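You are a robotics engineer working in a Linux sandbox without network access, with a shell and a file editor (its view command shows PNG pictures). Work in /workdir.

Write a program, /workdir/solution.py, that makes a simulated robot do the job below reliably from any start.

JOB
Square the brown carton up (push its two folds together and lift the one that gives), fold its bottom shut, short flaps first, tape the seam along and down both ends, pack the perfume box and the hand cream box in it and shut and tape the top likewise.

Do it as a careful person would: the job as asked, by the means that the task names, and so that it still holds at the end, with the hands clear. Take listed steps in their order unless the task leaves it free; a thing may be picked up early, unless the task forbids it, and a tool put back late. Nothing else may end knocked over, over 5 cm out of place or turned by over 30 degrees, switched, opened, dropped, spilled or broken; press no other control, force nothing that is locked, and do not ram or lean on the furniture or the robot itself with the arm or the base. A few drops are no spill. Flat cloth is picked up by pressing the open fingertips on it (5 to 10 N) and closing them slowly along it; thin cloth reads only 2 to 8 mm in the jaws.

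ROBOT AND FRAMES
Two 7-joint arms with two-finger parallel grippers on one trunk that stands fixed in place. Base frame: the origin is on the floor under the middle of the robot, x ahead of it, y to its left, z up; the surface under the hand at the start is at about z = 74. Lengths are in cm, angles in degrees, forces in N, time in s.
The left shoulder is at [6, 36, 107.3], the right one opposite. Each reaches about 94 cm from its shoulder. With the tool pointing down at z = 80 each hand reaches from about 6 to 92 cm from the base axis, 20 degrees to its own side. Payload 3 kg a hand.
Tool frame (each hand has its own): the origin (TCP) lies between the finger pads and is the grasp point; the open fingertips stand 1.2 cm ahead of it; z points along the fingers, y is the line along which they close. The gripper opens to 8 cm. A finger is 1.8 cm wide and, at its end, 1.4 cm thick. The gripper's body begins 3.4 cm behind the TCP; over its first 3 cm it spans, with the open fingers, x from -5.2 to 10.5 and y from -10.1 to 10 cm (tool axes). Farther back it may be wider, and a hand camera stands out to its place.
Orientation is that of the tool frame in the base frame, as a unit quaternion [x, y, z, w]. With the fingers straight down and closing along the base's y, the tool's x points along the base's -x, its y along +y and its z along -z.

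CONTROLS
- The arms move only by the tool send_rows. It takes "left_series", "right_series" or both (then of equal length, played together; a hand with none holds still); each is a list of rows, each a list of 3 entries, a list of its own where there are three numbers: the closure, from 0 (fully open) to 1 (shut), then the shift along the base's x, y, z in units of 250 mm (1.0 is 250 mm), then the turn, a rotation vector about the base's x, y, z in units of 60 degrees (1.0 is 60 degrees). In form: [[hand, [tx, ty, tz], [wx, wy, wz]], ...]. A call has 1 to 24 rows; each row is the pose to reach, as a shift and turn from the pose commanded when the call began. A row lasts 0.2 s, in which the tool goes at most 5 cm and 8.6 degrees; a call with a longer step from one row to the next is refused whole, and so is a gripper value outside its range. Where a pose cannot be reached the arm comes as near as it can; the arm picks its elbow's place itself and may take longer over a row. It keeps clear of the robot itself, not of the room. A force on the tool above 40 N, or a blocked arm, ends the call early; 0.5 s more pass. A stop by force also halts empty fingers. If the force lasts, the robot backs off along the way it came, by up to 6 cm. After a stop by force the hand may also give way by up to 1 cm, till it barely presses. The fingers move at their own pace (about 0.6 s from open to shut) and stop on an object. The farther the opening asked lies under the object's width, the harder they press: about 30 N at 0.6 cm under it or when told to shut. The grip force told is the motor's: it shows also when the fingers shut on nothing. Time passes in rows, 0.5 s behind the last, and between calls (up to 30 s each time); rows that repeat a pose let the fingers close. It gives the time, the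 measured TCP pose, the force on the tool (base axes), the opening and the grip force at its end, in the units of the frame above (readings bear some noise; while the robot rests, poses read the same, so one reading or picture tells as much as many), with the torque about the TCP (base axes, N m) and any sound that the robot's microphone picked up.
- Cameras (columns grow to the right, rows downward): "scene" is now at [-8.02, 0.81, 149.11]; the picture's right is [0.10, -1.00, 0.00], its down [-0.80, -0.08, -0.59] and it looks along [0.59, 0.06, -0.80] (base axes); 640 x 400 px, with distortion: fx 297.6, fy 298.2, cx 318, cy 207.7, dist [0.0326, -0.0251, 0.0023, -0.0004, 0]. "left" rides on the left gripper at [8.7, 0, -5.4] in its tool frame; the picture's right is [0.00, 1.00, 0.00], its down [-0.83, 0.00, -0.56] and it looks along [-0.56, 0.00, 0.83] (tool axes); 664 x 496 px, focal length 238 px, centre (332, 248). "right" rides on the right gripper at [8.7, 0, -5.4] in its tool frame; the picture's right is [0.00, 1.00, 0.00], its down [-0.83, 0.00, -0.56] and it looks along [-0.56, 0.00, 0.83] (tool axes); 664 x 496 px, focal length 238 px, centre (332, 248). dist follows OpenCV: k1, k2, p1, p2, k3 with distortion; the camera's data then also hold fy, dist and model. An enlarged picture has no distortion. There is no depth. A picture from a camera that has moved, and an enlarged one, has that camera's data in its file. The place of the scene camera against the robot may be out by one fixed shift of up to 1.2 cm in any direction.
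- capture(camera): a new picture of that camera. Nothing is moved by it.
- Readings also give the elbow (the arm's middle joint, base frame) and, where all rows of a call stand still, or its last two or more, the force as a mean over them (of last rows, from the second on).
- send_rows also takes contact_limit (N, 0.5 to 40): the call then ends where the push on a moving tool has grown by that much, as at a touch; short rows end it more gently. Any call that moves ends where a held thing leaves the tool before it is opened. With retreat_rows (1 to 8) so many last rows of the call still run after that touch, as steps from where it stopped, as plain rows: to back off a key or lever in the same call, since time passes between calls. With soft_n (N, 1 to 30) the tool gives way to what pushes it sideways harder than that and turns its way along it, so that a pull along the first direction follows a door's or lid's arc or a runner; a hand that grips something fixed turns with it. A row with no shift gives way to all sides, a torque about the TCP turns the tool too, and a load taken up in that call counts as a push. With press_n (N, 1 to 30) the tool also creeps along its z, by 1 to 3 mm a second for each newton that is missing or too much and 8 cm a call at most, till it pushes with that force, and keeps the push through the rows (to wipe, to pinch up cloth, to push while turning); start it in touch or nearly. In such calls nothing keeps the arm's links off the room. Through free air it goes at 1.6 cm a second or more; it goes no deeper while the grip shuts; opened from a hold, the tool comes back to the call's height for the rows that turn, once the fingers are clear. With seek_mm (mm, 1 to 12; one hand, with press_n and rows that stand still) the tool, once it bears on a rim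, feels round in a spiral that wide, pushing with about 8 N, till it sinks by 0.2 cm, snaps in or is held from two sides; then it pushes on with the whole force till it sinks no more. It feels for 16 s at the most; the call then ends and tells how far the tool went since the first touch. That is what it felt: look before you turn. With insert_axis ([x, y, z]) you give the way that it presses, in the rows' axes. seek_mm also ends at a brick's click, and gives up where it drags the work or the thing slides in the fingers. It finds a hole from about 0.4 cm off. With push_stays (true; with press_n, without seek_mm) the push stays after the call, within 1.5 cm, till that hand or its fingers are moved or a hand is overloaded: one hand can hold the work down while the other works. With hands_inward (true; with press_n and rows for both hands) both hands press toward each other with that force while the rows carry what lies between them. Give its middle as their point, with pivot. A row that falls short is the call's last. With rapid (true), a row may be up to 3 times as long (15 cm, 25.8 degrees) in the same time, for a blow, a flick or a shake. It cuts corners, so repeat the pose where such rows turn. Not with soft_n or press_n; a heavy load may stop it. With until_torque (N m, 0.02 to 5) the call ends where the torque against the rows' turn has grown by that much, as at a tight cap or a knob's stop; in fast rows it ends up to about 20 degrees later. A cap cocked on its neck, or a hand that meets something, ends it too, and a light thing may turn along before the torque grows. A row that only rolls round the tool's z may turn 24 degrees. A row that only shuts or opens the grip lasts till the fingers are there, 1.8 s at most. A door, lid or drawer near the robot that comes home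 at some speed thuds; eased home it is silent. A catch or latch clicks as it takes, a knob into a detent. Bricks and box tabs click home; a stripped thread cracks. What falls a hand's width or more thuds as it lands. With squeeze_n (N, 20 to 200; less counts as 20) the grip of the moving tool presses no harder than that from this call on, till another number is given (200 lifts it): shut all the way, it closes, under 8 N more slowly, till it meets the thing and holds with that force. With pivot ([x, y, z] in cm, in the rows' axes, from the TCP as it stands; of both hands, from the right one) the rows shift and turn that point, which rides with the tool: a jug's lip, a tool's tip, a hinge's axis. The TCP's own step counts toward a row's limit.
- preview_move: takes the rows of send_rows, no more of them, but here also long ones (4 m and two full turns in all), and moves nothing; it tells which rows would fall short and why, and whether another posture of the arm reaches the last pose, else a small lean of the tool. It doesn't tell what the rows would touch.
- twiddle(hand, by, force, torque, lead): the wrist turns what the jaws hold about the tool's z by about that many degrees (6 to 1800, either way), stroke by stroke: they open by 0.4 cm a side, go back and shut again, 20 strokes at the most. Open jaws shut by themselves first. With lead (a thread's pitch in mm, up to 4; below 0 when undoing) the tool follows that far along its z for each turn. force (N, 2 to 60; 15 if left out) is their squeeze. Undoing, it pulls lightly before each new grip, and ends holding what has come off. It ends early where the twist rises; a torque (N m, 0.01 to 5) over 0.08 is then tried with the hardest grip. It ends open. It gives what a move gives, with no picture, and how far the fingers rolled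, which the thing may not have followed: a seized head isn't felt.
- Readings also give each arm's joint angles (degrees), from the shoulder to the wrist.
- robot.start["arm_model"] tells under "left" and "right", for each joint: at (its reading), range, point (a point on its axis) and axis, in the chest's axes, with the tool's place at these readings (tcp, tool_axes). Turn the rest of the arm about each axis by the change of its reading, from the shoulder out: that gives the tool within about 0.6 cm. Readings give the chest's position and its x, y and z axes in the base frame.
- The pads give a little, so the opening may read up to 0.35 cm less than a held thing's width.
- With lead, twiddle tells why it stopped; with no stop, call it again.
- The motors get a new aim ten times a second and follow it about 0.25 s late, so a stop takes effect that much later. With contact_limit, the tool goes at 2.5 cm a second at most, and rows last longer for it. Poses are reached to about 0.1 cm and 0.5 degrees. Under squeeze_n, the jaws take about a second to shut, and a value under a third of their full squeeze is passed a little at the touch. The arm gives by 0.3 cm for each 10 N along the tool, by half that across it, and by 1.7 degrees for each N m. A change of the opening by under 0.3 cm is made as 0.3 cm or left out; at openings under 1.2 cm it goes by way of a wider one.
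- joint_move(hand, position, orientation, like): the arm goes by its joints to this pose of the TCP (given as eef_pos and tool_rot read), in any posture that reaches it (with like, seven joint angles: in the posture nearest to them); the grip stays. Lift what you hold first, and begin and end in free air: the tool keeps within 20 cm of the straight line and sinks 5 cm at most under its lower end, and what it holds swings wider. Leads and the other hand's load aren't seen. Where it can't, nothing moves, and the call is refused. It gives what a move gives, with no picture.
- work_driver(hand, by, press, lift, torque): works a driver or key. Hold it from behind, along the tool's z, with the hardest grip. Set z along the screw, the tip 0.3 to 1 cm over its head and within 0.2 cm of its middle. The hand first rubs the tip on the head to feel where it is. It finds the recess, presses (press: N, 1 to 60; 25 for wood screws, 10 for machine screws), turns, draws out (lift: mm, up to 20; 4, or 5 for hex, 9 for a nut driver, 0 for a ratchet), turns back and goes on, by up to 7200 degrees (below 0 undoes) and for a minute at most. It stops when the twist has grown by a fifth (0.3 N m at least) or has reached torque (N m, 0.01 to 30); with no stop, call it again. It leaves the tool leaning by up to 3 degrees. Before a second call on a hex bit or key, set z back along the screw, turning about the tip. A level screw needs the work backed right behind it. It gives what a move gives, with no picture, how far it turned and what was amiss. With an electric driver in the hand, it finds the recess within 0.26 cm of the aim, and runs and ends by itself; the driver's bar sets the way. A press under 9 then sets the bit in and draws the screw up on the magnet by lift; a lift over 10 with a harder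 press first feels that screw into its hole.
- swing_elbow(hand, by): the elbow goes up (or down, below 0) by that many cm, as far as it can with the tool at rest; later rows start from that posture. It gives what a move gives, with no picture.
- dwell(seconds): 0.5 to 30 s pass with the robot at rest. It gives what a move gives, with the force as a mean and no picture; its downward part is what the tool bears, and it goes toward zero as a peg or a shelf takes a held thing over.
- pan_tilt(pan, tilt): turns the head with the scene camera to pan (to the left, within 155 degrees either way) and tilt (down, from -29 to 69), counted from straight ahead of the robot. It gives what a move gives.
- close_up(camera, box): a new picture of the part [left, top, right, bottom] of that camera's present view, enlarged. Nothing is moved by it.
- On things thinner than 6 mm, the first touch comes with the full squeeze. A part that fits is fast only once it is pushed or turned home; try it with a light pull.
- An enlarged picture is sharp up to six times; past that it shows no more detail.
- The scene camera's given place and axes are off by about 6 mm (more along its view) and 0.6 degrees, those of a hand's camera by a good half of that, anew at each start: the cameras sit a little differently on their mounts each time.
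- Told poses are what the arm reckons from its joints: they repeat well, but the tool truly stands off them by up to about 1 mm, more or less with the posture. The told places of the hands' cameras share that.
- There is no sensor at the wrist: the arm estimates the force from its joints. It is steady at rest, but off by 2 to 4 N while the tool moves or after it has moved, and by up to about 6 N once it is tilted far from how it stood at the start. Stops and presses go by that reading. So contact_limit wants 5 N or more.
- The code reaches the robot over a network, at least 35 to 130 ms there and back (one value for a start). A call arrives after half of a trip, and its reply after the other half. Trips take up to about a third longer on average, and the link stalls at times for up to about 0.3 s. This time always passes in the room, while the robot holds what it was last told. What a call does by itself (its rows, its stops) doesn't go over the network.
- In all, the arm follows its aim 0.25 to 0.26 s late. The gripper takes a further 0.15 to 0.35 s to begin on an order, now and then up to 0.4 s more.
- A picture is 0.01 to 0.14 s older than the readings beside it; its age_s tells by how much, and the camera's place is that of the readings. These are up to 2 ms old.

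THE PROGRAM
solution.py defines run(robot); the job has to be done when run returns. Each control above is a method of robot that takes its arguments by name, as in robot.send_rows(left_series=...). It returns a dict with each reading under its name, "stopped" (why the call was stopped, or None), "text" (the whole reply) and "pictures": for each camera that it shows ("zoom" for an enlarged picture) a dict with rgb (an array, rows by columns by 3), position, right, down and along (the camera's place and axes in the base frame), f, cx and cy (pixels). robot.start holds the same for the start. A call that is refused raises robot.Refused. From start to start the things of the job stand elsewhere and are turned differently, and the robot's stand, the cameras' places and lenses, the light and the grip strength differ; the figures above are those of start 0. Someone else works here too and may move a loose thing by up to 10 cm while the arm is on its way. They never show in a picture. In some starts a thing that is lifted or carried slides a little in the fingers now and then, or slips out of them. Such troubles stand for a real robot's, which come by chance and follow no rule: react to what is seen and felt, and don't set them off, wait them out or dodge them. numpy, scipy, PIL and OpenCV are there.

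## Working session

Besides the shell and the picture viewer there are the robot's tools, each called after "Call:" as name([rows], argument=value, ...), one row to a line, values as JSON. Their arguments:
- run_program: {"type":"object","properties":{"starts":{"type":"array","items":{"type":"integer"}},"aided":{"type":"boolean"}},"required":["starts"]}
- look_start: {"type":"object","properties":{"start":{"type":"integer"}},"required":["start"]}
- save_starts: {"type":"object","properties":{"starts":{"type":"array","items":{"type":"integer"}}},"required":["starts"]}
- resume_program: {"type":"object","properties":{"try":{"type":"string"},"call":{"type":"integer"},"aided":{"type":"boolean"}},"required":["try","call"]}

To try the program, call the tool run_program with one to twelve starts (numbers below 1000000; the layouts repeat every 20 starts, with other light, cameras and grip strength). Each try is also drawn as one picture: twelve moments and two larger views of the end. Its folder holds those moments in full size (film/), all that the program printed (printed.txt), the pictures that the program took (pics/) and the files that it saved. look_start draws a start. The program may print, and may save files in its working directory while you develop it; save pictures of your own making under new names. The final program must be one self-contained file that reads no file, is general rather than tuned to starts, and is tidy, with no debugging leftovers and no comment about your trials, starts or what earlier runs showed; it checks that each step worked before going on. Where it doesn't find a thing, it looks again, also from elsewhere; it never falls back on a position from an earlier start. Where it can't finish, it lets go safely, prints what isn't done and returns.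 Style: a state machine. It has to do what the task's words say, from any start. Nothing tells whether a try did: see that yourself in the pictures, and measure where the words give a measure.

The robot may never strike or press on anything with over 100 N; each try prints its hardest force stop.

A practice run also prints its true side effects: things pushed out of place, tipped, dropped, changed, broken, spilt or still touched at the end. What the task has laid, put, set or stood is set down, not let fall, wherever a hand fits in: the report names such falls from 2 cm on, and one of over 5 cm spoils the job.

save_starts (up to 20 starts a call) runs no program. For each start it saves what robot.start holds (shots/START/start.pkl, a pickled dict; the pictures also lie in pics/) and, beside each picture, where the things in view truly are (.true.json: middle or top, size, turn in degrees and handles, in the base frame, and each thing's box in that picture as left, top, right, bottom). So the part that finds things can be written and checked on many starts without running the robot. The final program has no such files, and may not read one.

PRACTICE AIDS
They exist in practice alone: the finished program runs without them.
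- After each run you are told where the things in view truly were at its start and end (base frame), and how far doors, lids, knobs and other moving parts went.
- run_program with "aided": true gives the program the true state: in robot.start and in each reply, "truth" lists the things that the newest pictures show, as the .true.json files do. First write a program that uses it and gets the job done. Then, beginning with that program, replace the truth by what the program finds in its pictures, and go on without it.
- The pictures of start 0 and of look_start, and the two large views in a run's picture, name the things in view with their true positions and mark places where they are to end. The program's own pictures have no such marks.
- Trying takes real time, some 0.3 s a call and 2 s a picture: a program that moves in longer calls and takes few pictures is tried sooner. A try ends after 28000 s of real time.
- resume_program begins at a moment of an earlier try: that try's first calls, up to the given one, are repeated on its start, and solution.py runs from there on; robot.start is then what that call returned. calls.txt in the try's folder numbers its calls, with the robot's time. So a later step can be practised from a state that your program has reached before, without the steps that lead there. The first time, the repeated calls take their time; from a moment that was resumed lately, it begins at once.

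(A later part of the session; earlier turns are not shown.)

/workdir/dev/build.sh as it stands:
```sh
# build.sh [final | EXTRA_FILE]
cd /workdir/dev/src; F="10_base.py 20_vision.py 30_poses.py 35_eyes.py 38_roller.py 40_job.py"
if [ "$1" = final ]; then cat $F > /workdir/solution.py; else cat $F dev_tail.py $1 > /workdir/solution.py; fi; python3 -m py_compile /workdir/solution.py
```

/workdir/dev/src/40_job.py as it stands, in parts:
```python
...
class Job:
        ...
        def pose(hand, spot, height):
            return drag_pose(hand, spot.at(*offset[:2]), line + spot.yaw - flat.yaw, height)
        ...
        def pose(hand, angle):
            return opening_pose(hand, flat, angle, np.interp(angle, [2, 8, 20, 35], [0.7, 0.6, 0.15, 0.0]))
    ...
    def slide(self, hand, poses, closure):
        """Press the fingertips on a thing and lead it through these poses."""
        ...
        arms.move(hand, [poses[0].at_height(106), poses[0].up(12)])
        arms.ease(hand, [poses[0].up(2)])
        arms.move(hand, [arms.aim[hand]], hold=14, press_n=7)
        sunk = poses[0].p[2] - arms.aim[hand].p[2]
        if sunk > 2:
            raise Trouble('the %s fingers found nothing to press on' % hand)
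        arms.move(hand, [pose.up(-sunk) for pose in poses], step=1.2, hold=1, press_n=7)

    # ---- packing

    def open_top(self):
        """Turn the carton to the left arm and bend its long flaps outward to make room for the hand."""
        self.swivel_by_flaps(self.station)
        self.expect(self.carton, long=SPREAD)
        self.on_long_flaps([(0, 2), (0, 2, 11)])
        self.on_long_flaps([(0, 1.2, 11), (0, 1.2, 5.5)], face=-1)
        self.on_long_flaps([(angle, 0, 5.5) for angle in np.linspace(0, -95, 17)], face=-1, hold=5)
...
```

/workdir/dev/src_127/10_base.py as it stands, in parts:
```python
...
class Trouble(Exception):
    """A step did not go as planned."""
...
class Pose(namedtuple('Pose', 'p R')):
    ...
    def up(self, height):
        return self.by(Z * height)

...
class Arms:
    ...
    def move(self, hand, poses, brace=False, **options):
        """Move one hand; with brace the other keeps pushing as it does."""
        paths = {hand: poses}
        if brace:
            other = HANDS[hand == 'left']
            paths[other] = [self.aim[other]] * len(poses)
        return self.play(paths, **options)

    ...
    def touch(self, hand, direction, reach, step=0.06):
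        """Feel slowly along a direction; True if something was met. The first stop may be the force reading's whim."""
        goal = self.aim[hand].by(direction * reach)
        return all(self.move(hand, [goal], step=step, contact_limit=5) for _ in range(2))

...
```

View /workdir/dev/a.png

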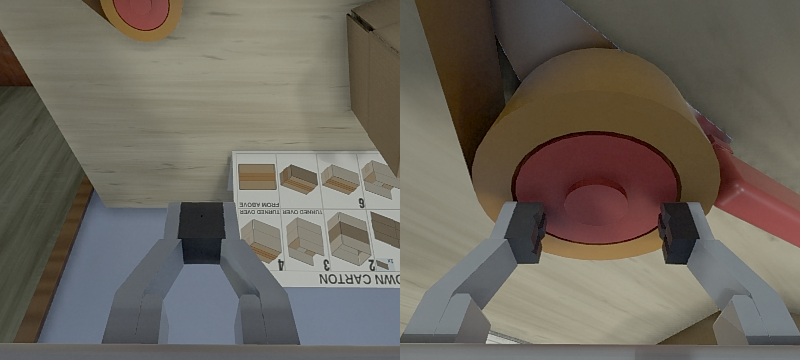

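```bash
cd /workdir
grep -n "press_n" dev/src/[1-4]*.py; grep -n "def touch" -A4 dev/src/10_base.py; grep -n "def place_flat" -A32 dev/src/40_job.py; grep -n "self.slide(" dev/src/40_job.py
```

```text
dev/src/10_base.py:246:            if 'press_n' in options:
dev/src/40_job.py:157:        arms.both(pose, [(flat, 1.3)], step=0.3, hold=6, press_n=7)
dev/src/40_job.py:160:                  step=1.2, hold=1, press_n=7)
dev/src/40_job.py:203:        swing_walls(86, 130, 22, 0, hold=2, press_n=14)
dev/src/40_job.py:319:        self.arms.move('left', [self.arms.aim['left']], hold=8, press_n=18, push_stays=True)
dev/src/40_job.py:429:        arms.move(hand, [arms.aim[hand]], hold=14, press_n=7)
dev/src/40_job.py:433:        arms.move(hand, [pose.up(-sunk) for pose in poses], step=1.2, hold=1, press_n=7)
270:    def touch(self, hand, direction, reach, step=0.06):
271-        """Feel slowly along a direction; True if something was met. The first stop may be the force reading's whim."""
272-        goal = self.aim[hand].by(direction * reach)
273-        return all(self.move(hand, [goal], step=step, contact_limit=5) for _ in range(2))
274-
137:    def place_flat(self):
138-        """Press on the flat carton with both hands and slide it toward where it can be opened."""
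139-        arms, room = self.arms, self.room
140-        goal = room.squaring_spot(self.station)
141-        flat = self.carton = self.carton.facing(goal.yaw, 360)
142-        if flat.near(goal, 2.5, 5) and room.clearance(room.squaring_points(flat)) > min(
143-                1.0, room.clearance(room.squaring_points(goal)) - 0.7):
144-            return self.square
145-        path = [spot for spot in room.drag_path(flat, goal) if abs(spot.yaw - flat.yaw) < 72]
146-        line = 270 - (path[-1].yaw - flat.yaw) / 2
147-        nearer = np.clip(min(spot.x for spot in path) - 48, -4, 4)      # keeps the wrists off the shoulders
148-        offset = turn(Z, -flat.yaw) @ heading(line - 90) * nearer
149-
150-        def pose(hand, spot, height):
151-            return drag_pose(hand, spot.at(*offset[:2]), line + spot.yaw - flat.yaw, height)
152-        arms.closure = dict.fromkeys(HANDS, 1.0)
153-        arms.both(pose, [(flat, 22), (flat, 9)])
154-        if not self.look_at_flat(flat).near(flat, 2, 5):
155-            return self.place_flat
156-        arms.both(pose, [(flat, 1.9)], step=1)
157-        arms.both(pose, [(flat, 1.3)], step=0.3, hold=6, press_n=7)
158-        sunk = {hand: pose(hand, flat, 0).p[2] - arms.aim[hand].p[2] for hand in HANDS}
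159-        arms.both(lambda hand, spot: pose(hand, spot, -sunk[hand]), [(spot,) for spot in path],
160-                  step=1.2, hold=1, press_n=7)
161-        self.expect(path[-1])
162-        arms.both(pose, [(path[-1], 9)])
163-        self.look_at_flat(path[-1])
164-        return self.place_flat
165-
166-    def look_at_flat(self, guess):
167-        self.carton = self.eyes.from_hands(HANDS, 'carton', flat_model(), guess)
168-        self.expect(self.carton)
169-        return self.carton
403:            self.slide(*room.stroke([gun.toward(goal, k / 3) for k in range(4)], point), 1.0)
405:            self.slide(*room.stroke(room.route(model, gun, goal), point), 0.4)
473:        self.slide(*room.stroke(room.route(model, box, Spot(*goal, box.yaw)), GOODS[name] * Z), 1.0)
```

```bash
cd /workdir && python3 - <<'E'
p='/workdir/dev/src/40_job.py'; s=open(p).read()
old=s[s.index("        arms.move(hand, [arms.aim[hand]], hold=14, press_n=7)\n"):s.index("    # ---- packing")]
new='''        if not arms.touch(hand, -Z, 4, step=0.1):
            raise Trouble('the %s fingers found nothing to press on' % hand)
        sunk = poses[0].p[2] - arms.aim[hand].p[2]
        arms.move(hand, [pose.up(-sunk) for pose in poses], step=1.2, hold=1, press_n=11)

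'''
s=s.replace(old,new)
s=s.replace("step=0.3, hold=6, press_n=7)","step=0.3, hold=6, press_n=9)").replace("                  step=1.2, hold=1, press_n=7)","                  step=1.2, hold=1, press_n=9)")
open(p,'w').write(s)
E
grep -n "press_n" dev/src/40_job.py; for f in drop_lab box_lab; do echo "== $f"; cat dev/$f.py; done; grep -l "stroke" runs/*/log.txt | tail -22 | while read f; do echo $(dirname $f | cut -d/ -f2) gunrolls: $(grep -E "^    gun -?[0-9]" $f | awk '{print $2}' | tr '\n' ' ') boxstrokes: $(grep -c "STATE.*fetch_box" $f); done
cat > dev/stroke_lab.py <<'E'
RESUME='/workdir/runs/135_start428/S106_fetch_gun.st'; UNTIL=('tape',); FMIN=14
E
bash dev/build.sh /workdir/dev/stroke_lab.py
```

```text
157:        arms.both(pose, [(flat, 1.3)], step=0.3, hold=6, press_n=9)
160:                  step=1.2, hold=1, press_n=9)
203:        swing_walls(86, 130, 22, 0, hold=2, press_n=14)
319:        self.arms.move('left', [self.arms.aim['left']], hold=8, press_n=18, push_stays=True)
432:        arms.move(hand, [pose.up(-sunk) for pose in poses], step=1.2, hold=1, press_n=11)
== drop_lab

import random
LAB_DROPS=globals().get('LAB_DROPS',6)
def prepare(job,state):
    rnd=random.Random(globals().get('SEED',1)); a=job.arms; count=[0]
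    job.VISITS=dict.fromkeys(['inspect','recover','take_gun','tape','fetch_gun','set_carton','put_down'],200)
    def tape():
        if count[0]>=LAB_DROPS: return None
        count[0]+=1; job.expect(job.carton,long=90); r=job.roller; c=job.carton; start=a.aim['right']
        b=lambda al,k:r.pose(r.FAR-al,85-job.top,100).by(k*c.across); cut=r.pose(r.NEAR+2.5,-5.5,125); p=cut.by(12*c.across)
        kind=rnd.choice(globals().get('KINDS',['raise','raise','way','way','back'])); u=rnd.random()
        ways={'raise':gun_raising(job.gun_home)[::-1][:12],'way':[start,b(-1.5,15),b(0,12.5),b(1.6,10.5),b(2.5,0)],'back':[start,start.up(2.5),p.by(4*(c.across-c.along)),p,cut]}[kind]
        k=u*(len(ways)-1); a.move('right',ways[1:int(k)+1]+[Leg('right',ways[int(k)],ways[int(k)+1]).pose(k%1)])
        log('DROP',count[0],kind,'%.2f'%u,f1(a.aim['right'].p)); a.closure['right']=0.0
        with suppress(Trouble): a.move('right',[a.aim['right']],hold=3)
        raise Trouble('lab drop')
    tape.__name__='tape'; job.tape=tape
    def step(state,old=job.step):
        r=old(state)
        if r==job.recover and 'lab drop' not in LAST[0]:
            FAILS[0]+=1; log('  WHY',LAST[0])
            if FAILS[0]>globals().get('MAXFAIL',4): return None
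        return r
    job.step=step
LAST=['']; FAILS=[0]
def print(*a): LAST[0]=' '.join(map(str,a))
_gun=Eyes.gun
def gun_zoomed(s,*a):
    r=_gun(s,*a)
    if r.kind: s.take('scene',np.vstack(placed(gun_model(r.kind),r.spot))[::9])
    return r
Eyes.gun=gun_zoomed
== box_lab

PLAN_DROPS=list(globals().get('DROPS',[0.5]))
def prepare(job,state):
    a=job.arms; old=job.carry_box
    job.VISITS={**job.VISITS,'pack':30,'recover':30,'check_box':30}
    def carry_box(goal):
        u=PLAN_DROPS.pop(0) if PLAN_DROPS else None
        if u is None: return old(goal)
        ways=[a.aim['left'],a.aim['left'].at_height(99),goal.at_height(99),goal.up(2.4)]
        a.move('left',ways[1:int(u)+1]+[Leg('left',ways[int(u)],ways[int(u)+1]).pose(u%1)])
        log('DROP %.2f'%u,f1(a.aim['left'].p)); a.closure['left']=0.0
        with suppress(Trouble): a.move('left',[a.aim['left']],hold=3)
        raise Trouble('lab drop')
    job.carry_box=carry_box
_box=Eyes.box
def box_true(s,n,*a):
    try: return _box(s,n,*a)
    finally:
        t=s.robot.A.get(n); log('    TRUE',n,t and (t['centre'],t['yaw'],t.get('tilt')))
Eyes.box=box_true
088_start12 gunrolls: 0 0 0 0 0 0 0 boxstrokes: 0
089_start12 gunrolls: 0 0 0 0 0 0 boxstrokes: 0
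090_start12 gunrolls: 0 0 boxstrokes: 0
092_start14 gunrolls: 0 0 0 0 0 boxstrokes: 0
092_start19 gunrolls: 0 0 -90 0 0 0 0 0 boxstrokes: 0
094_start105 gunrolls: 0 0 180 180 180 180 180 180 180 180 180 180 boxstrokes: 0
098_start105 gunrolls: 0 0 0 0 0 0 0 0 0 0 0 boxstrokes: 0
106_start149 gunrolls: 0 0 0 0 0 boxstrokes: 0
109_start10 gunrolls: 0 0 0 0 0 boxstrokes: 0
109_start12 gunrolls: 0 0 0 0 0 0 0 0 0 0 boxstrokes: 0
109_start6 gunrolls: 0 0 0 0 0 0 0 0 boxstrokes: 0
109_start8 gunrolls: 0 0 0 0 0 boxstrokes: 0
109_start9 gunrolls: 0 0 180 180 0 0 0 0 0 0 0 boxstrokes: 0
117_start210 gunrolls: 0 0 0 0 0 0 boxstrokes: 0
117_start214 gunrolls: 0 0 0 0 0 0 0 0 0 0 boxstrokes: 0
132_start435 gunrolls: 0 0 0 0 0 0 0 0 0 0 boxstrokes: 0
132_start438 gunrolls: 0 0 -90 0 0 0 0 0 boxstrokes: 0
133_start435 gunrolls: 0 boxstrokes: 0
134_start435 gunrolls: boxstrokes: 0
135_start420 gunrolls: 0 0 0 0 0 boxstrokes: 0
135_start428 gunrolls: 0 0 0 0 0 0 0 0 0 0 0 0 0 0 0 0 0 0 0 0 0 0 boxstrokes: 0
136_start428 gunrolls: 0 0 boxstrokes: 0
```

Call:
resume_program(try="135_start428", call=106)

```text
start 428: the program ran to its end; ended at 252 s after 25 calls; force stops 0; side effects: parcel gun is still touched; picture: runs/137_start428/film.png
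truly, at the start (base frame, cm): brown carton middle [52.7, -3.2, 74.2], turned -118.0 degrees; perfume box middle [60.3, 23.0, 76.4], turned 21.0 degrees; brown carton inside top [48.9, -1.3, 81.8], turned -118.0 degrees; hand cream box middle [55.5, 34.0, 76.2], turned 26.0 degrees; brown carton back top flap middle [53.4, -20.5, 75.1], turned to 0.0 degrees (shut 90.0, open 0.0); brown carton front top flap middle [60.3, -7.2, 74.2], turned to 0.0 degrees (shut 90.0, open 0.0); brown carton left top flap middle [61.6, -3.9, 74.8], turned to 0.0 degrees (shut 90.0, open 0.0); wooden tray middle [57.9, 28.5, 74.6], turned 113.0 degrees; carton leaflet middle [91.6, -15.7, 87.3], turned -90.0 degrees; brown carton back wall middle [45.8, -16.5, 75.1], turned to 178.0 degrees (shut 90.0, open 0.0); brown carton left wall middle [54.3, -0.1, 74.8], turned to 2.0 degrees (shut 90.0, open 0.0); brown carton back bottom flap middle [38.1, -12.5, 75.1], turned to 0.0 degrees (shut 90.0, open 0.0); brown carton left bottom flap middle [47.0, 3.7, 74.8], turned to 0.0 degrees (shut 90.0, open 0.0); brown carton front bottom flap middle [45.0, 0.8, 74.2], turned to 0.0 degrees (shut 90.0, open 0.0); red tape gun middle [49.8, -47.3, 76.9], turned 0.0 degrees
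truly, at the end (base frame, cm): brown carton middle [52.6, -2.9, 86.4], turned -155.0 degrees; perfume box middle [60.3, 23.0, 76.4], turned 21.0 degrees; brown carton inside top [55.8, -9.9, 90.6], turned -155.0 degrees; hand cream box middle [55.5, 34.0, 76.2], turned 26.0 degrees; red tape gun middle [47.4, -49.1, 92.8], turned -90.0 degrees; brown carton right wall middle [45.6, -14.7, 86.4], turned to 88.7 degrees (shut 90.0, open 0.0); brown carton back wall middle [58.8, -17.0, 86.4], turned to 91.3 degrees (shut 90.0, open 0.0); brown carton right bottom flap middle [49.0, -13.2, 90.5], turned to 94.3 degrees (shut 90.0, open 0.0); brown carton back bottom flap middle [57.6, -14.3, 93.7], turned to 50.3 degrees (shut 90.0, open 0.0); brown carton front bottom flap middle [53.8, -5.6, 93.7], turned to 50.2 degrees (shut 90.0, open 0.0); wooden tray middle [57.9, 28.5, 74.6], turned 113.0 degrees; brown carton right top flap middle [45.6, -14.7, 78.2], turned to -0.0 degrees (shut 90.0, open 0.0); brown carton back top flap middle [58.8, -16.9, 77.8], turned to 0.8 degrees (shut 90.0, open 0.0); brown carton left bottom flap middle [62.3, -6.7, 90.6], turned to 92.9 degrees (shut 90.0, open 0.0); brown carton front top flap middle [52.6, -3.0, 77.8], turned to 0.4 degrees (shut 90.0, open 0.0); brown carton left wall middle [65.8, -5.2, 86.4], turned to 88.7 degrees (shut 90.0, open 0.0)
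truly, parts that move: brown carton back top flap turns from 90 (shut) to 0 (open) degrees: 0 at the start, 0 to 0.8 on the way, 0.8 at the end; brown carton front top flap turns from 90 (shut) to 0 (open) degrees: 0 at the start, 0 to 0.4 on the way, 0.4 at the end; brown carton left top flap turns from 90 (shut) to 0 (open) degrees: 0 at the start, 0 to 0 on the way, 0 at the end; brown carton back wall turns from 90 (shut) to 0 (open) degrees: 178 at the start, 91.3 to 178 on the way, 91.3 at the end; brown carton left wall turns from 90 (shut) to 0 (open) degrees: 2 at the start, 2 to 88.7 on the way, 88.7 at the end; brown carton back bottom flap turns from 90 (shut) to 0 (open) degrees: 0 at the start, 0 to 50.3 on the way, 50.3 at the end; brown carton left bottom flap turns from 90 (shut) to 0 (open) degrees: 0 at the start, 0 to 92.9 on the way, 92.9 at the end; brown carton front bottom flap turns from 90 (shut) to 0 (open) degrees: 0 at the start, 0 to 50.2 on the way, 50.2 at the end
```

```bash
cd /workdir && d=$(ls -d runs/* | tail -1); echo $d; cut -c1-150 $d/log.txt
```

```text
runs/137_start428
STATE #106 t=197 fetch_gun elbows 0 0
    gun 0 [43.6 -49.1 288.2] TRUE None (5.0s)
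    route 6: 44,-49,288 50,-47,330 50,-47,360 (0.6s)
    stroke right 6 cam -130..-58 lean -0 (0.7s)
    touch True right z 80.64 w4.84 (0.0s)
STATE #114 t=221 inspect elbows 31 -42
    carton ('bottom up', 92, 50) [55.8 -9.8 205.0] planned [55.8 -9.9 205.0]   (0.3s)
STATE #120 t=227 fetch_gun elbows 31 -35
    gun 0 [49.5 -47.2 356.2] TRUE None (4.6s)
STATE #123 t=227 check_tape elbows 0 0
    share 0.00 (0.0s)
STATE #123 t=227 take_gun elbows 0 0
    gun 0 [49.5 -47.2 356.2] TRUE None (4.6s)
    from_hands gun [49.6 -47.1 356.2] guess [49.5 -47.2 356.2]  (0.1s)
STATE #131 t=252 tape elbows 31 -48
```

```bash
cd /workdir && grep -E "STATE.*fetch_gun|^    gun " runs/132_start438/log.txt | cut -c1-60 | head -12; grep -E "STATE.*fetch_gun|^    gun " runs/109_start9/log.txt | cut -c1-60 | head -12; cat dev/mk.sh dev/dl.sh; sed -n 440,474p dev/src/40_job.py; ls runs/135_start426/*pack*.st
```

```text
    gun 0 [45.8 -54.6 343.0] TRUE None (5.6s)
    gun 0 [45.7 -54.8 343.8] TRUE None (5.1s)
STATE #106 t=196 fetch_gun elbows 31 -32
    gun -90 [43.3 -42.4 264.5] TRUE None (5.4s)
STATE #119 t=220 fetch_gun elbows 31 -34
    gun 0 [33.6 -40.6 246.5] TRUE None (5.5s)
STATE #132 t=251 fetch_gun elbows 31 -32
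    gun 0 [42.8 -48.1 286.0] TRUE None (5.2s)
STATE #145 t=278 fetch_gun elbows 31 -35
    gun 0 [45.5 -54.7 340.0] TRUE None (5.0s)
    gun 0 [45.6 -54.7 340.2] TRUE None (5.2s)
    gun 0 [46.2 -54.7 343.8] TRUE None (5.2s)
    gun 0 [54.3 -50.9 349.0] TRUE [54.2, -50.5, 76.9] yaw -1
    gun 0 [54.3 -50.9 349.0] TRUE [54.2, -50.5, 76.9] yaw -1
STATE #116 t=226 fetch_gun elbows 32 -31
    gun 180 [84.0 -32.9 282.5] TRUE None (7.0s)
STATE #130 t=263 fetch_gun elbows 32 -35
    gun 180 [50.5 -54.5 270.0] TRUE [50.3, -54.0, 76.7] yaw 
STATE #152 t=314 fetch_gun elbows 32 -32
    gun 0 [50.5 -57.9 90.5] TRUE [50.4, -57.4, 76.9] yaw 90.
STATE #165 t=344 fetch_gun elbows 32 -39
    gun 0 [55.1 -51.7 10.2] TRUE [54.9, -51.4, 76.9] yaw 10.
STATE #178 t=370 fetch_gun elbows 32 -38
    gun 0 [54.8 -51.5 4.2] TRUE [54.7, -51.1, 76.9] yaw 4.0 
#!/bin/bash
# mk.sh RUN_start STATEFILE LAB "python settings"
{ echo "RESUME='/workdir/runs/$1/$2.st'"; echo "$4"; [ -n "$3" ] && cat /workdir/dev/$3.py; } > /workdir/dev/x.py; bash /workdir/dev/build.sh /workdir/dev/x.py
#!/bin/bash
# dl.sh RUN START : drop-lab digest
grep -E "^DROP|^    gun |^    box |route|stroke|WHY|stopped|Traceback|Error|set_carton|flip_gun|^    carton" /workdir/runs/$1_start$2/log.txt | sed -e 's/; the commanded.*//' -e "s/planned.*err/err/" -e 's/ [A-Za-z]*=[-0-9]*//g' | awk '{k=$1" "$6" "$7" "$8; if($1=="carton" && k==last) next; if($1=="carton") last=k; print}' | cut -c1-${3:-170}
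        self.on_long_flaps([(0, 2), (0, 2, 11)])
        self.on_long_flaps([(0, 1.2, 11), (0, 1.2, 5.5)], face=-1)
        self.on_long_flaps([(angle, 0, 5.5) for angle in np.linspace(0, -95, 17)], face=-1, hold=5)
        self.on_long_flaps([(angle, 0.2, 5.5) for angle in np.linspace(-95, -35, 5)] + [(-20, 0, 12)], face=-1)
        return self.inspect

    @property
    def next_box(self):
        """The next box to pack, its spot across the middle of the carton, and the height of what it will lie on."""
        floor = CARD + sum(GOODS[name][2] for name in self.packed)
        return list(GOODS)[len(self.packed)], self.carton.moved(yaw=-270), floor

    def pack(self):
        """Lay the next box across the middle of the carton, where the short flaps sweep past it."""
        arms, name = self.arms, self.next_box[0]
        box = self.eyes.box(name, self.solids).facing(75)
        room = self.room.round_carton(self.carton, self.stage, name, *self.packed)
        if room.clearance(box.at()[None]) > 0 > room.clearance(gripping_points(name, box)):
            return self.clear_box(room, name, box)
        arms.swing('left', box_pose(name, box).at_height(101), [8.0, 12.0, 8.0, 115.0, -5.0, 55.0, box.yaw - 165])
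        arms.move('left', [box_pose(name, box).up(9)])
        self.box_home = box_pose(name, self.eyes.from_hands(['left'], name, box_model(name), box))
        self.lift_box(name, self.box_home)
        self.carry_box(box_pose(*self.next_box))
        return self.check_box

    def clear_box(self, room, name, box):
        """Slide a box that has fallen beside the tray to where the hand can grip it."""
        around = np.arange(-18, 19, 3)
        xs = [x for x in box.x + around if room.edge + 11 < x < 75]
        goal = room.roomiest(gripping_points(name, Spot(0, 0, box.yaw)), box, xs, box.y + around, 4)
        model = box_model(name, 0)
        self.slide(*room.stroke(room.route(model, box, Spot(*goal, box.yaw)), GOODS[name] * Z), 1.0)
        return self.inspect

runs/135_start426/S186_pack.st
runs/135_start426/S210_pack.st
```

```bash
cd /workdir && bash dev/mk.sh 132_start438 S106_fetch_gun drop_lab 'LAB_DROPS=4; SEED=5; FMIN=22'
```

```text
(no output)
```

Call:
resume_program(try="132_start438", call=106)

```text
start 438: the program ran to its end; ended at 414 s after 131 calls; force stops 3, the hardest at 62 N; side effects: none; picture: runs/138_start438/film.png
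truly, at the start (base frame, cm): brown carton middle [44.1, -16.8, 74.2], turned -107.0 degrees; perfume box middle [52.4, 25.9, 76.4], turned -126.0 degrees; brown carton inside top [40.0, -15.6, 81.8], turned -107.0 degrees; hand cream box middle [62.4, 19.3, 76.2], turned -121.0 degrees; wooden tray middle [57.4, 22.6, 74.6], turned -34.0 degrees; brown carton back top flap middle [47.9, -33.7, 75.1], turned to 0.0 degrees (shut 90.0, open 0.0); brown carton back wall middle [39.6, -31.1, 75.1], turned to 178.0 degrees (shut 90.0, open 0.0); brown carton front top flap middle [52.3, -19.4, 74.2], turned to 0.0 degrees (shut 90.0, open 0.0); brown carton left top flap middle [53.0, -15.9, 74.8], turned to 0.0 degrees (shut 90.0, open 0.0); brown carton left wall middle [45.1, -13.5, 74.8], turned to 2.0 degrees (shut 90.0, open 0.0); brown carton back bottom flap middle [31.4, -28.6, 75.1], turned to 0.0 degrees (shut 90.0, open 0.0); brown carton front bottom flap middle [35.8, -14.3, 74.2], turned to 0.0 degrees (shut 90.0, open 0.0); brown carton left bottom flap middle [37.2, -11.0, 74.8], turned to 0.0 degrees (shut 90.0, open 0.0); red tape gun middle [45.5, -54.7, 76.9], turned -17.0 degrees; carton leaflet middle [85.5, -28.8, 87.3], turned -88.0 degrees
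truly, at the end (base frame, cm): brown carton middle [52.8, -5.9, 86.4], turned -160.0 degrees; perfume box middle [52.4, 25.9, 76.4], turned -126.0 degrees; brown carton inside top [55.4, -13.1, 90.6], turned -160.0 degrees; hand cream box middle [62.4, 19.3, 76.2], turned -121.0 degrees; brown carton back bottom flap middle [56.8, -17.6, 93.7], turned to 50.3 degrees (shut 90.0, open 0.0); brown carton right bottom flap middle [48.4, -15.7, 90.5], turned to 94.3 degrees (shut 90.0, open 0.0); brown carton back wall middle [57.8, -20.4, 86.4], turned to 91.0 degrees (shut 90.0, open 0.0); brown carton right wall middle [44.8, -17.0, 86.4], turned to 89.0 degrees (shut 90.0, open 0.0); red tape gun middle [28.4, -43.8, 76.9], turned -100.0 degrees; wooden tray middle [57.4, 22.6, 74.6], turned -34.0 degrees; brown carton front bottom flap middle [53.8, -8.6, 93.7], turned to 50.2 degrees (shut 90.0, open 0.0); brown carton right top flap middle [44.8, -17.0, 78.2], turned to -0.0 degrees (shut 90.0, open 0.0); brown carton back top flap middle [57.8, -20.3, 77.8], turned to 1.0 degrees (shut 90.0, open 0.0); brown carton left bottom flap middle [62.2, -10.6, 90.6], turned to 93.1 degrees (shut 90.0, open 0.0)
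truly, parts that move: brown carton back top flap turns from 90 (shut) to 0 (open) degrees: 0 at the start, 0 to 1.2 on the way, 1 at the end; brown carton back wall turns from 90 (shut) to 0 (open) degrees: 178 at the start, 45.1 to 178 on the way, 91 at the end; brown carton front top flap turns from 90 (shut) to 0 (open) degrees: 0 at the start, 0 to 1.1 on the way, 0.5 at the end; brown carton left top flap turns from 90 (shut) to 0 (open) degrees: 0 at the start, 0 to 0 on the way, -0 at the end; brown carton left wall turns from 90 (shut) to 0 (open) degrees: 2 at the start, 2 to 134.9 on the way, 89 at the end; brown carton back bottom flap turns from 90 (shut) to 0 (open) degrees: 0 at the start, 0 to 90.6 on the way, 50.3 at the end; brown carton front bottom flap turns from 90 (shut) to 0 (open) degrees: 0 at the start, 0 to 90.5 on the way, 50.2 at the end; brown carton left bottom flap turns from 90 (shut) to 0 (open) degrees: 0 at the start, 0 to 155.6 on the way, 93.1 at the end
```

```bash
cd /workdir && d=$(ls runs | tail -1); echo $d; grep -E "^DROP|^    gun |WHY|stopped|Traceback|Error|flip_gun|FORCE|LEAN|touch" runs/$d/log.txt | sed 's/ TRUE None//; s/([0-9.]*s)//; s/; the commanded.*//' | cut -c1-130 | tr '\n' ';' | sed 's/  */ /g; s/DROP/\nDROP/g'; grep -l clear_box runs/*/log.txt | head; grep -l "stroke left" runs/*/log.txt | head;  bash dev/mk.sh 135_start426 S186_pack box_lab 'DROPS=[1.35,1.45,1.3]; UNTIL=("fold_short_flaps",); FMIN=16'
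```

```text
138_start438
 gun -90 [43.2 -42.5 264.5] ; touch True right z 86.10 w0.00 ; gun 0 [34.3 -41.1 253.8] ; #127 send_rows [] stopped in row 19 (right hand): the force on the tool passed its limit at 62 N (the readings are from after t; WHY fetch_gun: stopped in row 19 (right hand): the force on the tool passed its limit at 62 N (the readings are from after the s; gun 0 [34.3 -41.1 253.5] ; touch True right z 80.80 w4.76 ; #145 send_rows [] stopped in row 2 (right hand): the force on the tool passed its limit at 40 N (the readings are from after th; WHY fetch_gun: stopped in row 2 (right hand): the force on the tool passed its limit at 40 N (the readings are from after the st; gun 0 [34.5 -41.2 253.5] ; #162 send_rows [] stopped in row 2 (right hand): the force on the tool passed its limit at 41 N (the readings are from after th; WHY fetch_gun: stopped in row 2 (right hand): the force on the tool passed its limit at 41 N (the readings are from after the st; gun 0 [34.5 -41.2 253.8] ; touch True right z 80.79 w4.76 ; gun 0 [45.3 -54.0 328.0] ; gun 0 [45.3 -54.0 328.0] ;
DROP 1 back 0.26 [41.4 -53.2 99.2]; WHY fetch_gun: the tape gun is nowhere to be seen; WHY fetch_gun: the tape gun is nowhere to be seen;
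```

Call:
resume_program(try="135_start426", call=186)

```text
start 426: the program ran to its end; ended at 600 s after 141 calls; force stops 0; side effects: none; picture: runs/139_start426/film.png
truly, at the start (base frame, cm): brown carton middle [46.7, -8.9, 74.2], turned -107.0 degrees; perfume box middle [54.6, 26.5, 76.4], turned 114.0 degrees; brown carton inside top [42.6, -7.6, 81.8], turned -107.0 degrees; hand cream box middle [43.8, 21.2, 76.2], turned 119.0 degrees; wooden tray middle [49.2, 23.9, 74.6], turned -154.0 degrees; brown carton back top flap middle [50.5, -25.7, 75.1], turned to 0.0 degrees (shut 90.0, open 0.0); brown carton back wall middle [42.2, -23.2, 75.1], turned to 178.0 degrees (shut 90.0, open 0.0); brown carton front top flap middle [54.9, -11.4, 74.2], turned to 0.0 degrees (shut 90.0, open 0.0); brown carton left top flap middle [55.6, -8.0, 74.8], turned to 0.0 degrees (shut 90.0, open 0.0); brown carton left wall middle [47.7, -5.5, 74.8], turned to 2.0 degrees (shut 90.0, open 0.0); brown carton back bottom flap middle [34.0, -20.7, 75.1], turned to 0.0 degrees (shut 90.0, open 0.0); brown carton front bottom flap middle [38.4, -6.3, 74.2], turned to 0.0 degrees (shut 90.0, open 0.0); brown carton left bottom flap middle [39.8, -3.1, 74.8], turned to 0.0 degrees (shut 90.0, open 0.0); red tape gun middle [50.7, -50.9, 76.9], turned -3.0 degrees; carton leaflet middle [90.4, -25.0, 87.3], turned -84.0 degrees
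truly, at the end (base frame, cm): brown carton middle [48.0, -10.8, 79.0], turned 67.0 degrees; perfume box middle [55.5, -14.0, 76.3], turned -25.0 degrees; hand cream box middle [55.5, -14.0, 79.9], turned -25.0 degrees; brown carton left top flap middle [50.8, -24.0, 87.2], turned to 0.1 degrees (shut 90.0, open 0.0); red tape gun middle [51.2, -51.0, 76.9], turned -4.0 degrees; wooden tray middle [49.2, 23.9, 74.6], turned -154.0 degrees; brown carton left wall middle [50.7, -24.1, 79.0], turned to 89.0 degrees (shut 90.0, open 0.0); brown carton right top flap middle [59.5, -3.6, 87.2], turned to 1.4 degrees (shut 90.0, open 0.0); brown carton back top flap middle [64.9, -17.8, 86.3], turned to -49.6 degrees (shut 90.0, open 0.0); brown carton front top flap middle [45.4, -9.7, 86.3], turned to -49.5 degrees (shut 90.0, open 0.0); brown carton left bottom flap middle [52.2, -20.5, 74.7], turned to 92.2 degrees (shut 90.0, open 0.0); brown carton back wall middle [62.3, -16.7, 79.0], turned to 91.0 degrees (shut 90.0, open 0.0)
truly, parts that move: brown carton back top flap turns from 90 (shut) to 0 (open) degrees: 0 at the start, -94.5 to 11.6 on the way, -49.6 at the end; brown carton back wall turns from 90 (shut) to 0 (open) degrees: 178 at the start, 46.6 to 178 on the way, 91 at the end; brown carton front top flap turns from 90 (shut) to 0 (open) degrees: 0 at the start, -94.3 to 11.4 on the way, -49.5 at the end; brown carton left top flap turns from 90 (shut) to 0 (open) degrees: 0 at the start, 0 to 0.1 on the way, 0.1 at the end; brown carton left wall turns from 90 (shut) to 0 (open) degrees: 2 at the start, 2 to 133.4 on the way, 89 at the end; brown carton back bottom flap turns from 90 (shut) to 0 (open) degrees: 0 at the start, 0 to 90.6 on the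 way, 90.4 at the end; brown carton front bottom flap turns from 90 (shut) to 0 (open) degrees: 0 at the start, 0 to 90.5 on the way, 90.4 at the end; brown carton left bottom flap turns from 90 (shut) to 0 (open) degrees: 0 at the start, 0 to 155.4 on the way, 92.2 at the end
pack: lab drop
pack: lab drop
pack: lab drop
```

```bash
cd /workdir && d=$(ls runs | tail -1); echo $d; grep -E "^DROP|^    box |stroke|stopped|Traceback|Error|FORCE|LEAN|touch" runs/$d/log.txt | sed 's/([0-9.]*s)//; s/; the commanded.*//' | cut -c1-130 | tr '\n' ';' | sed 's/  */ /g; s/DROP/\nDROP/g'
```

```text
139_start426
 box [55.1 27.2 113.5] ;
DROP 1.35 [55.1 12.8 99.0]; box [55.6 12.9 58.2] ;
DROP 1.45 [55.8 1.0 99.0]; box [54.2 10.3 95.2] ;
DROP 1.30 [54.9 2.9 99.0]; box [53.8 10.1 97.2] ; touch True left z 77.86 w4.99 ; box [44.0 21.9 -62.2] ; touch True left z 80.84 w4.06 ;
```

```bash
cd /workdir && ls dev dev/src && cat dev/build.sh && cp dev/final_127.py solution.py && wc -l solution.py
```

```text
dev:
a.png
abort_lab.py
b.png
box_lab.py
build.sh
build_truth.sh
carton_all.py
climb_lab.py
coll.py
cut_lab.py
data.py
dl.sh
drag_lab.py
drop_lab.py
ed.py
exp.sh
exp2.sh
farwall.py
final_114.py
final_124.py
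final_127.py
grip_room.py
gun_all.py
gun_one.py
gun_test.py
held_lab.py
jab_lab.py
kin.py
last.sh
lay.pk
lay2.py
layouts.py
lg.sh
lib0.py
lint.py
m0.png
m1.png
margins.py
mk.sh
mont.py
moved.py
nl.sh
note_lab.py
once_lab.py
plate_lab.py
proof.py
rect.py
show3.py
slid_lab.py
slip_lab.py
span.py
square_lab.py
src
src_074
src_083
src_092
src_099
src_100
src_109
src_114
src_124
src_127
src_aided
steps.py
stroke_lab.py
sum.sh
survey.py
synth.pk
synth.py
synth2.py
t1.py
t10.py
t11.py
t12.py
t13.py
t14.py
t15.py
t2.py
t3.py
t4.py
t5.py
t6.py
t7.py
t8.py
t9.py
tails.py
tape_lab.py
tape_room.py
tape_room2.py
tapekin.py
tapekin2.py
tapekin3.py
toptail_lab.py
tp.sh
v.py
wall_lab.py
x.py

dev/src:
10_base.py
20_vision.py
30_poses.py
35_eyes.py
38_roller.py
40_job.py
dev_tail.py
truth_eyes.py
# build.sh [final | EXTRA_FILE]
cd /workdir/dev/src; F="10_base.py 20_vision.py 30_poses.py 35_eyes.py 38_roller.py 40_job.py"
if [ "$1" = final ]; then cat $F > /workdir/solution.py; else cat $F dev_tail.py $1 > /workdir/solution.py; fi; python3 -m py_compile /workdir/solution.py
1745 solution.py
```

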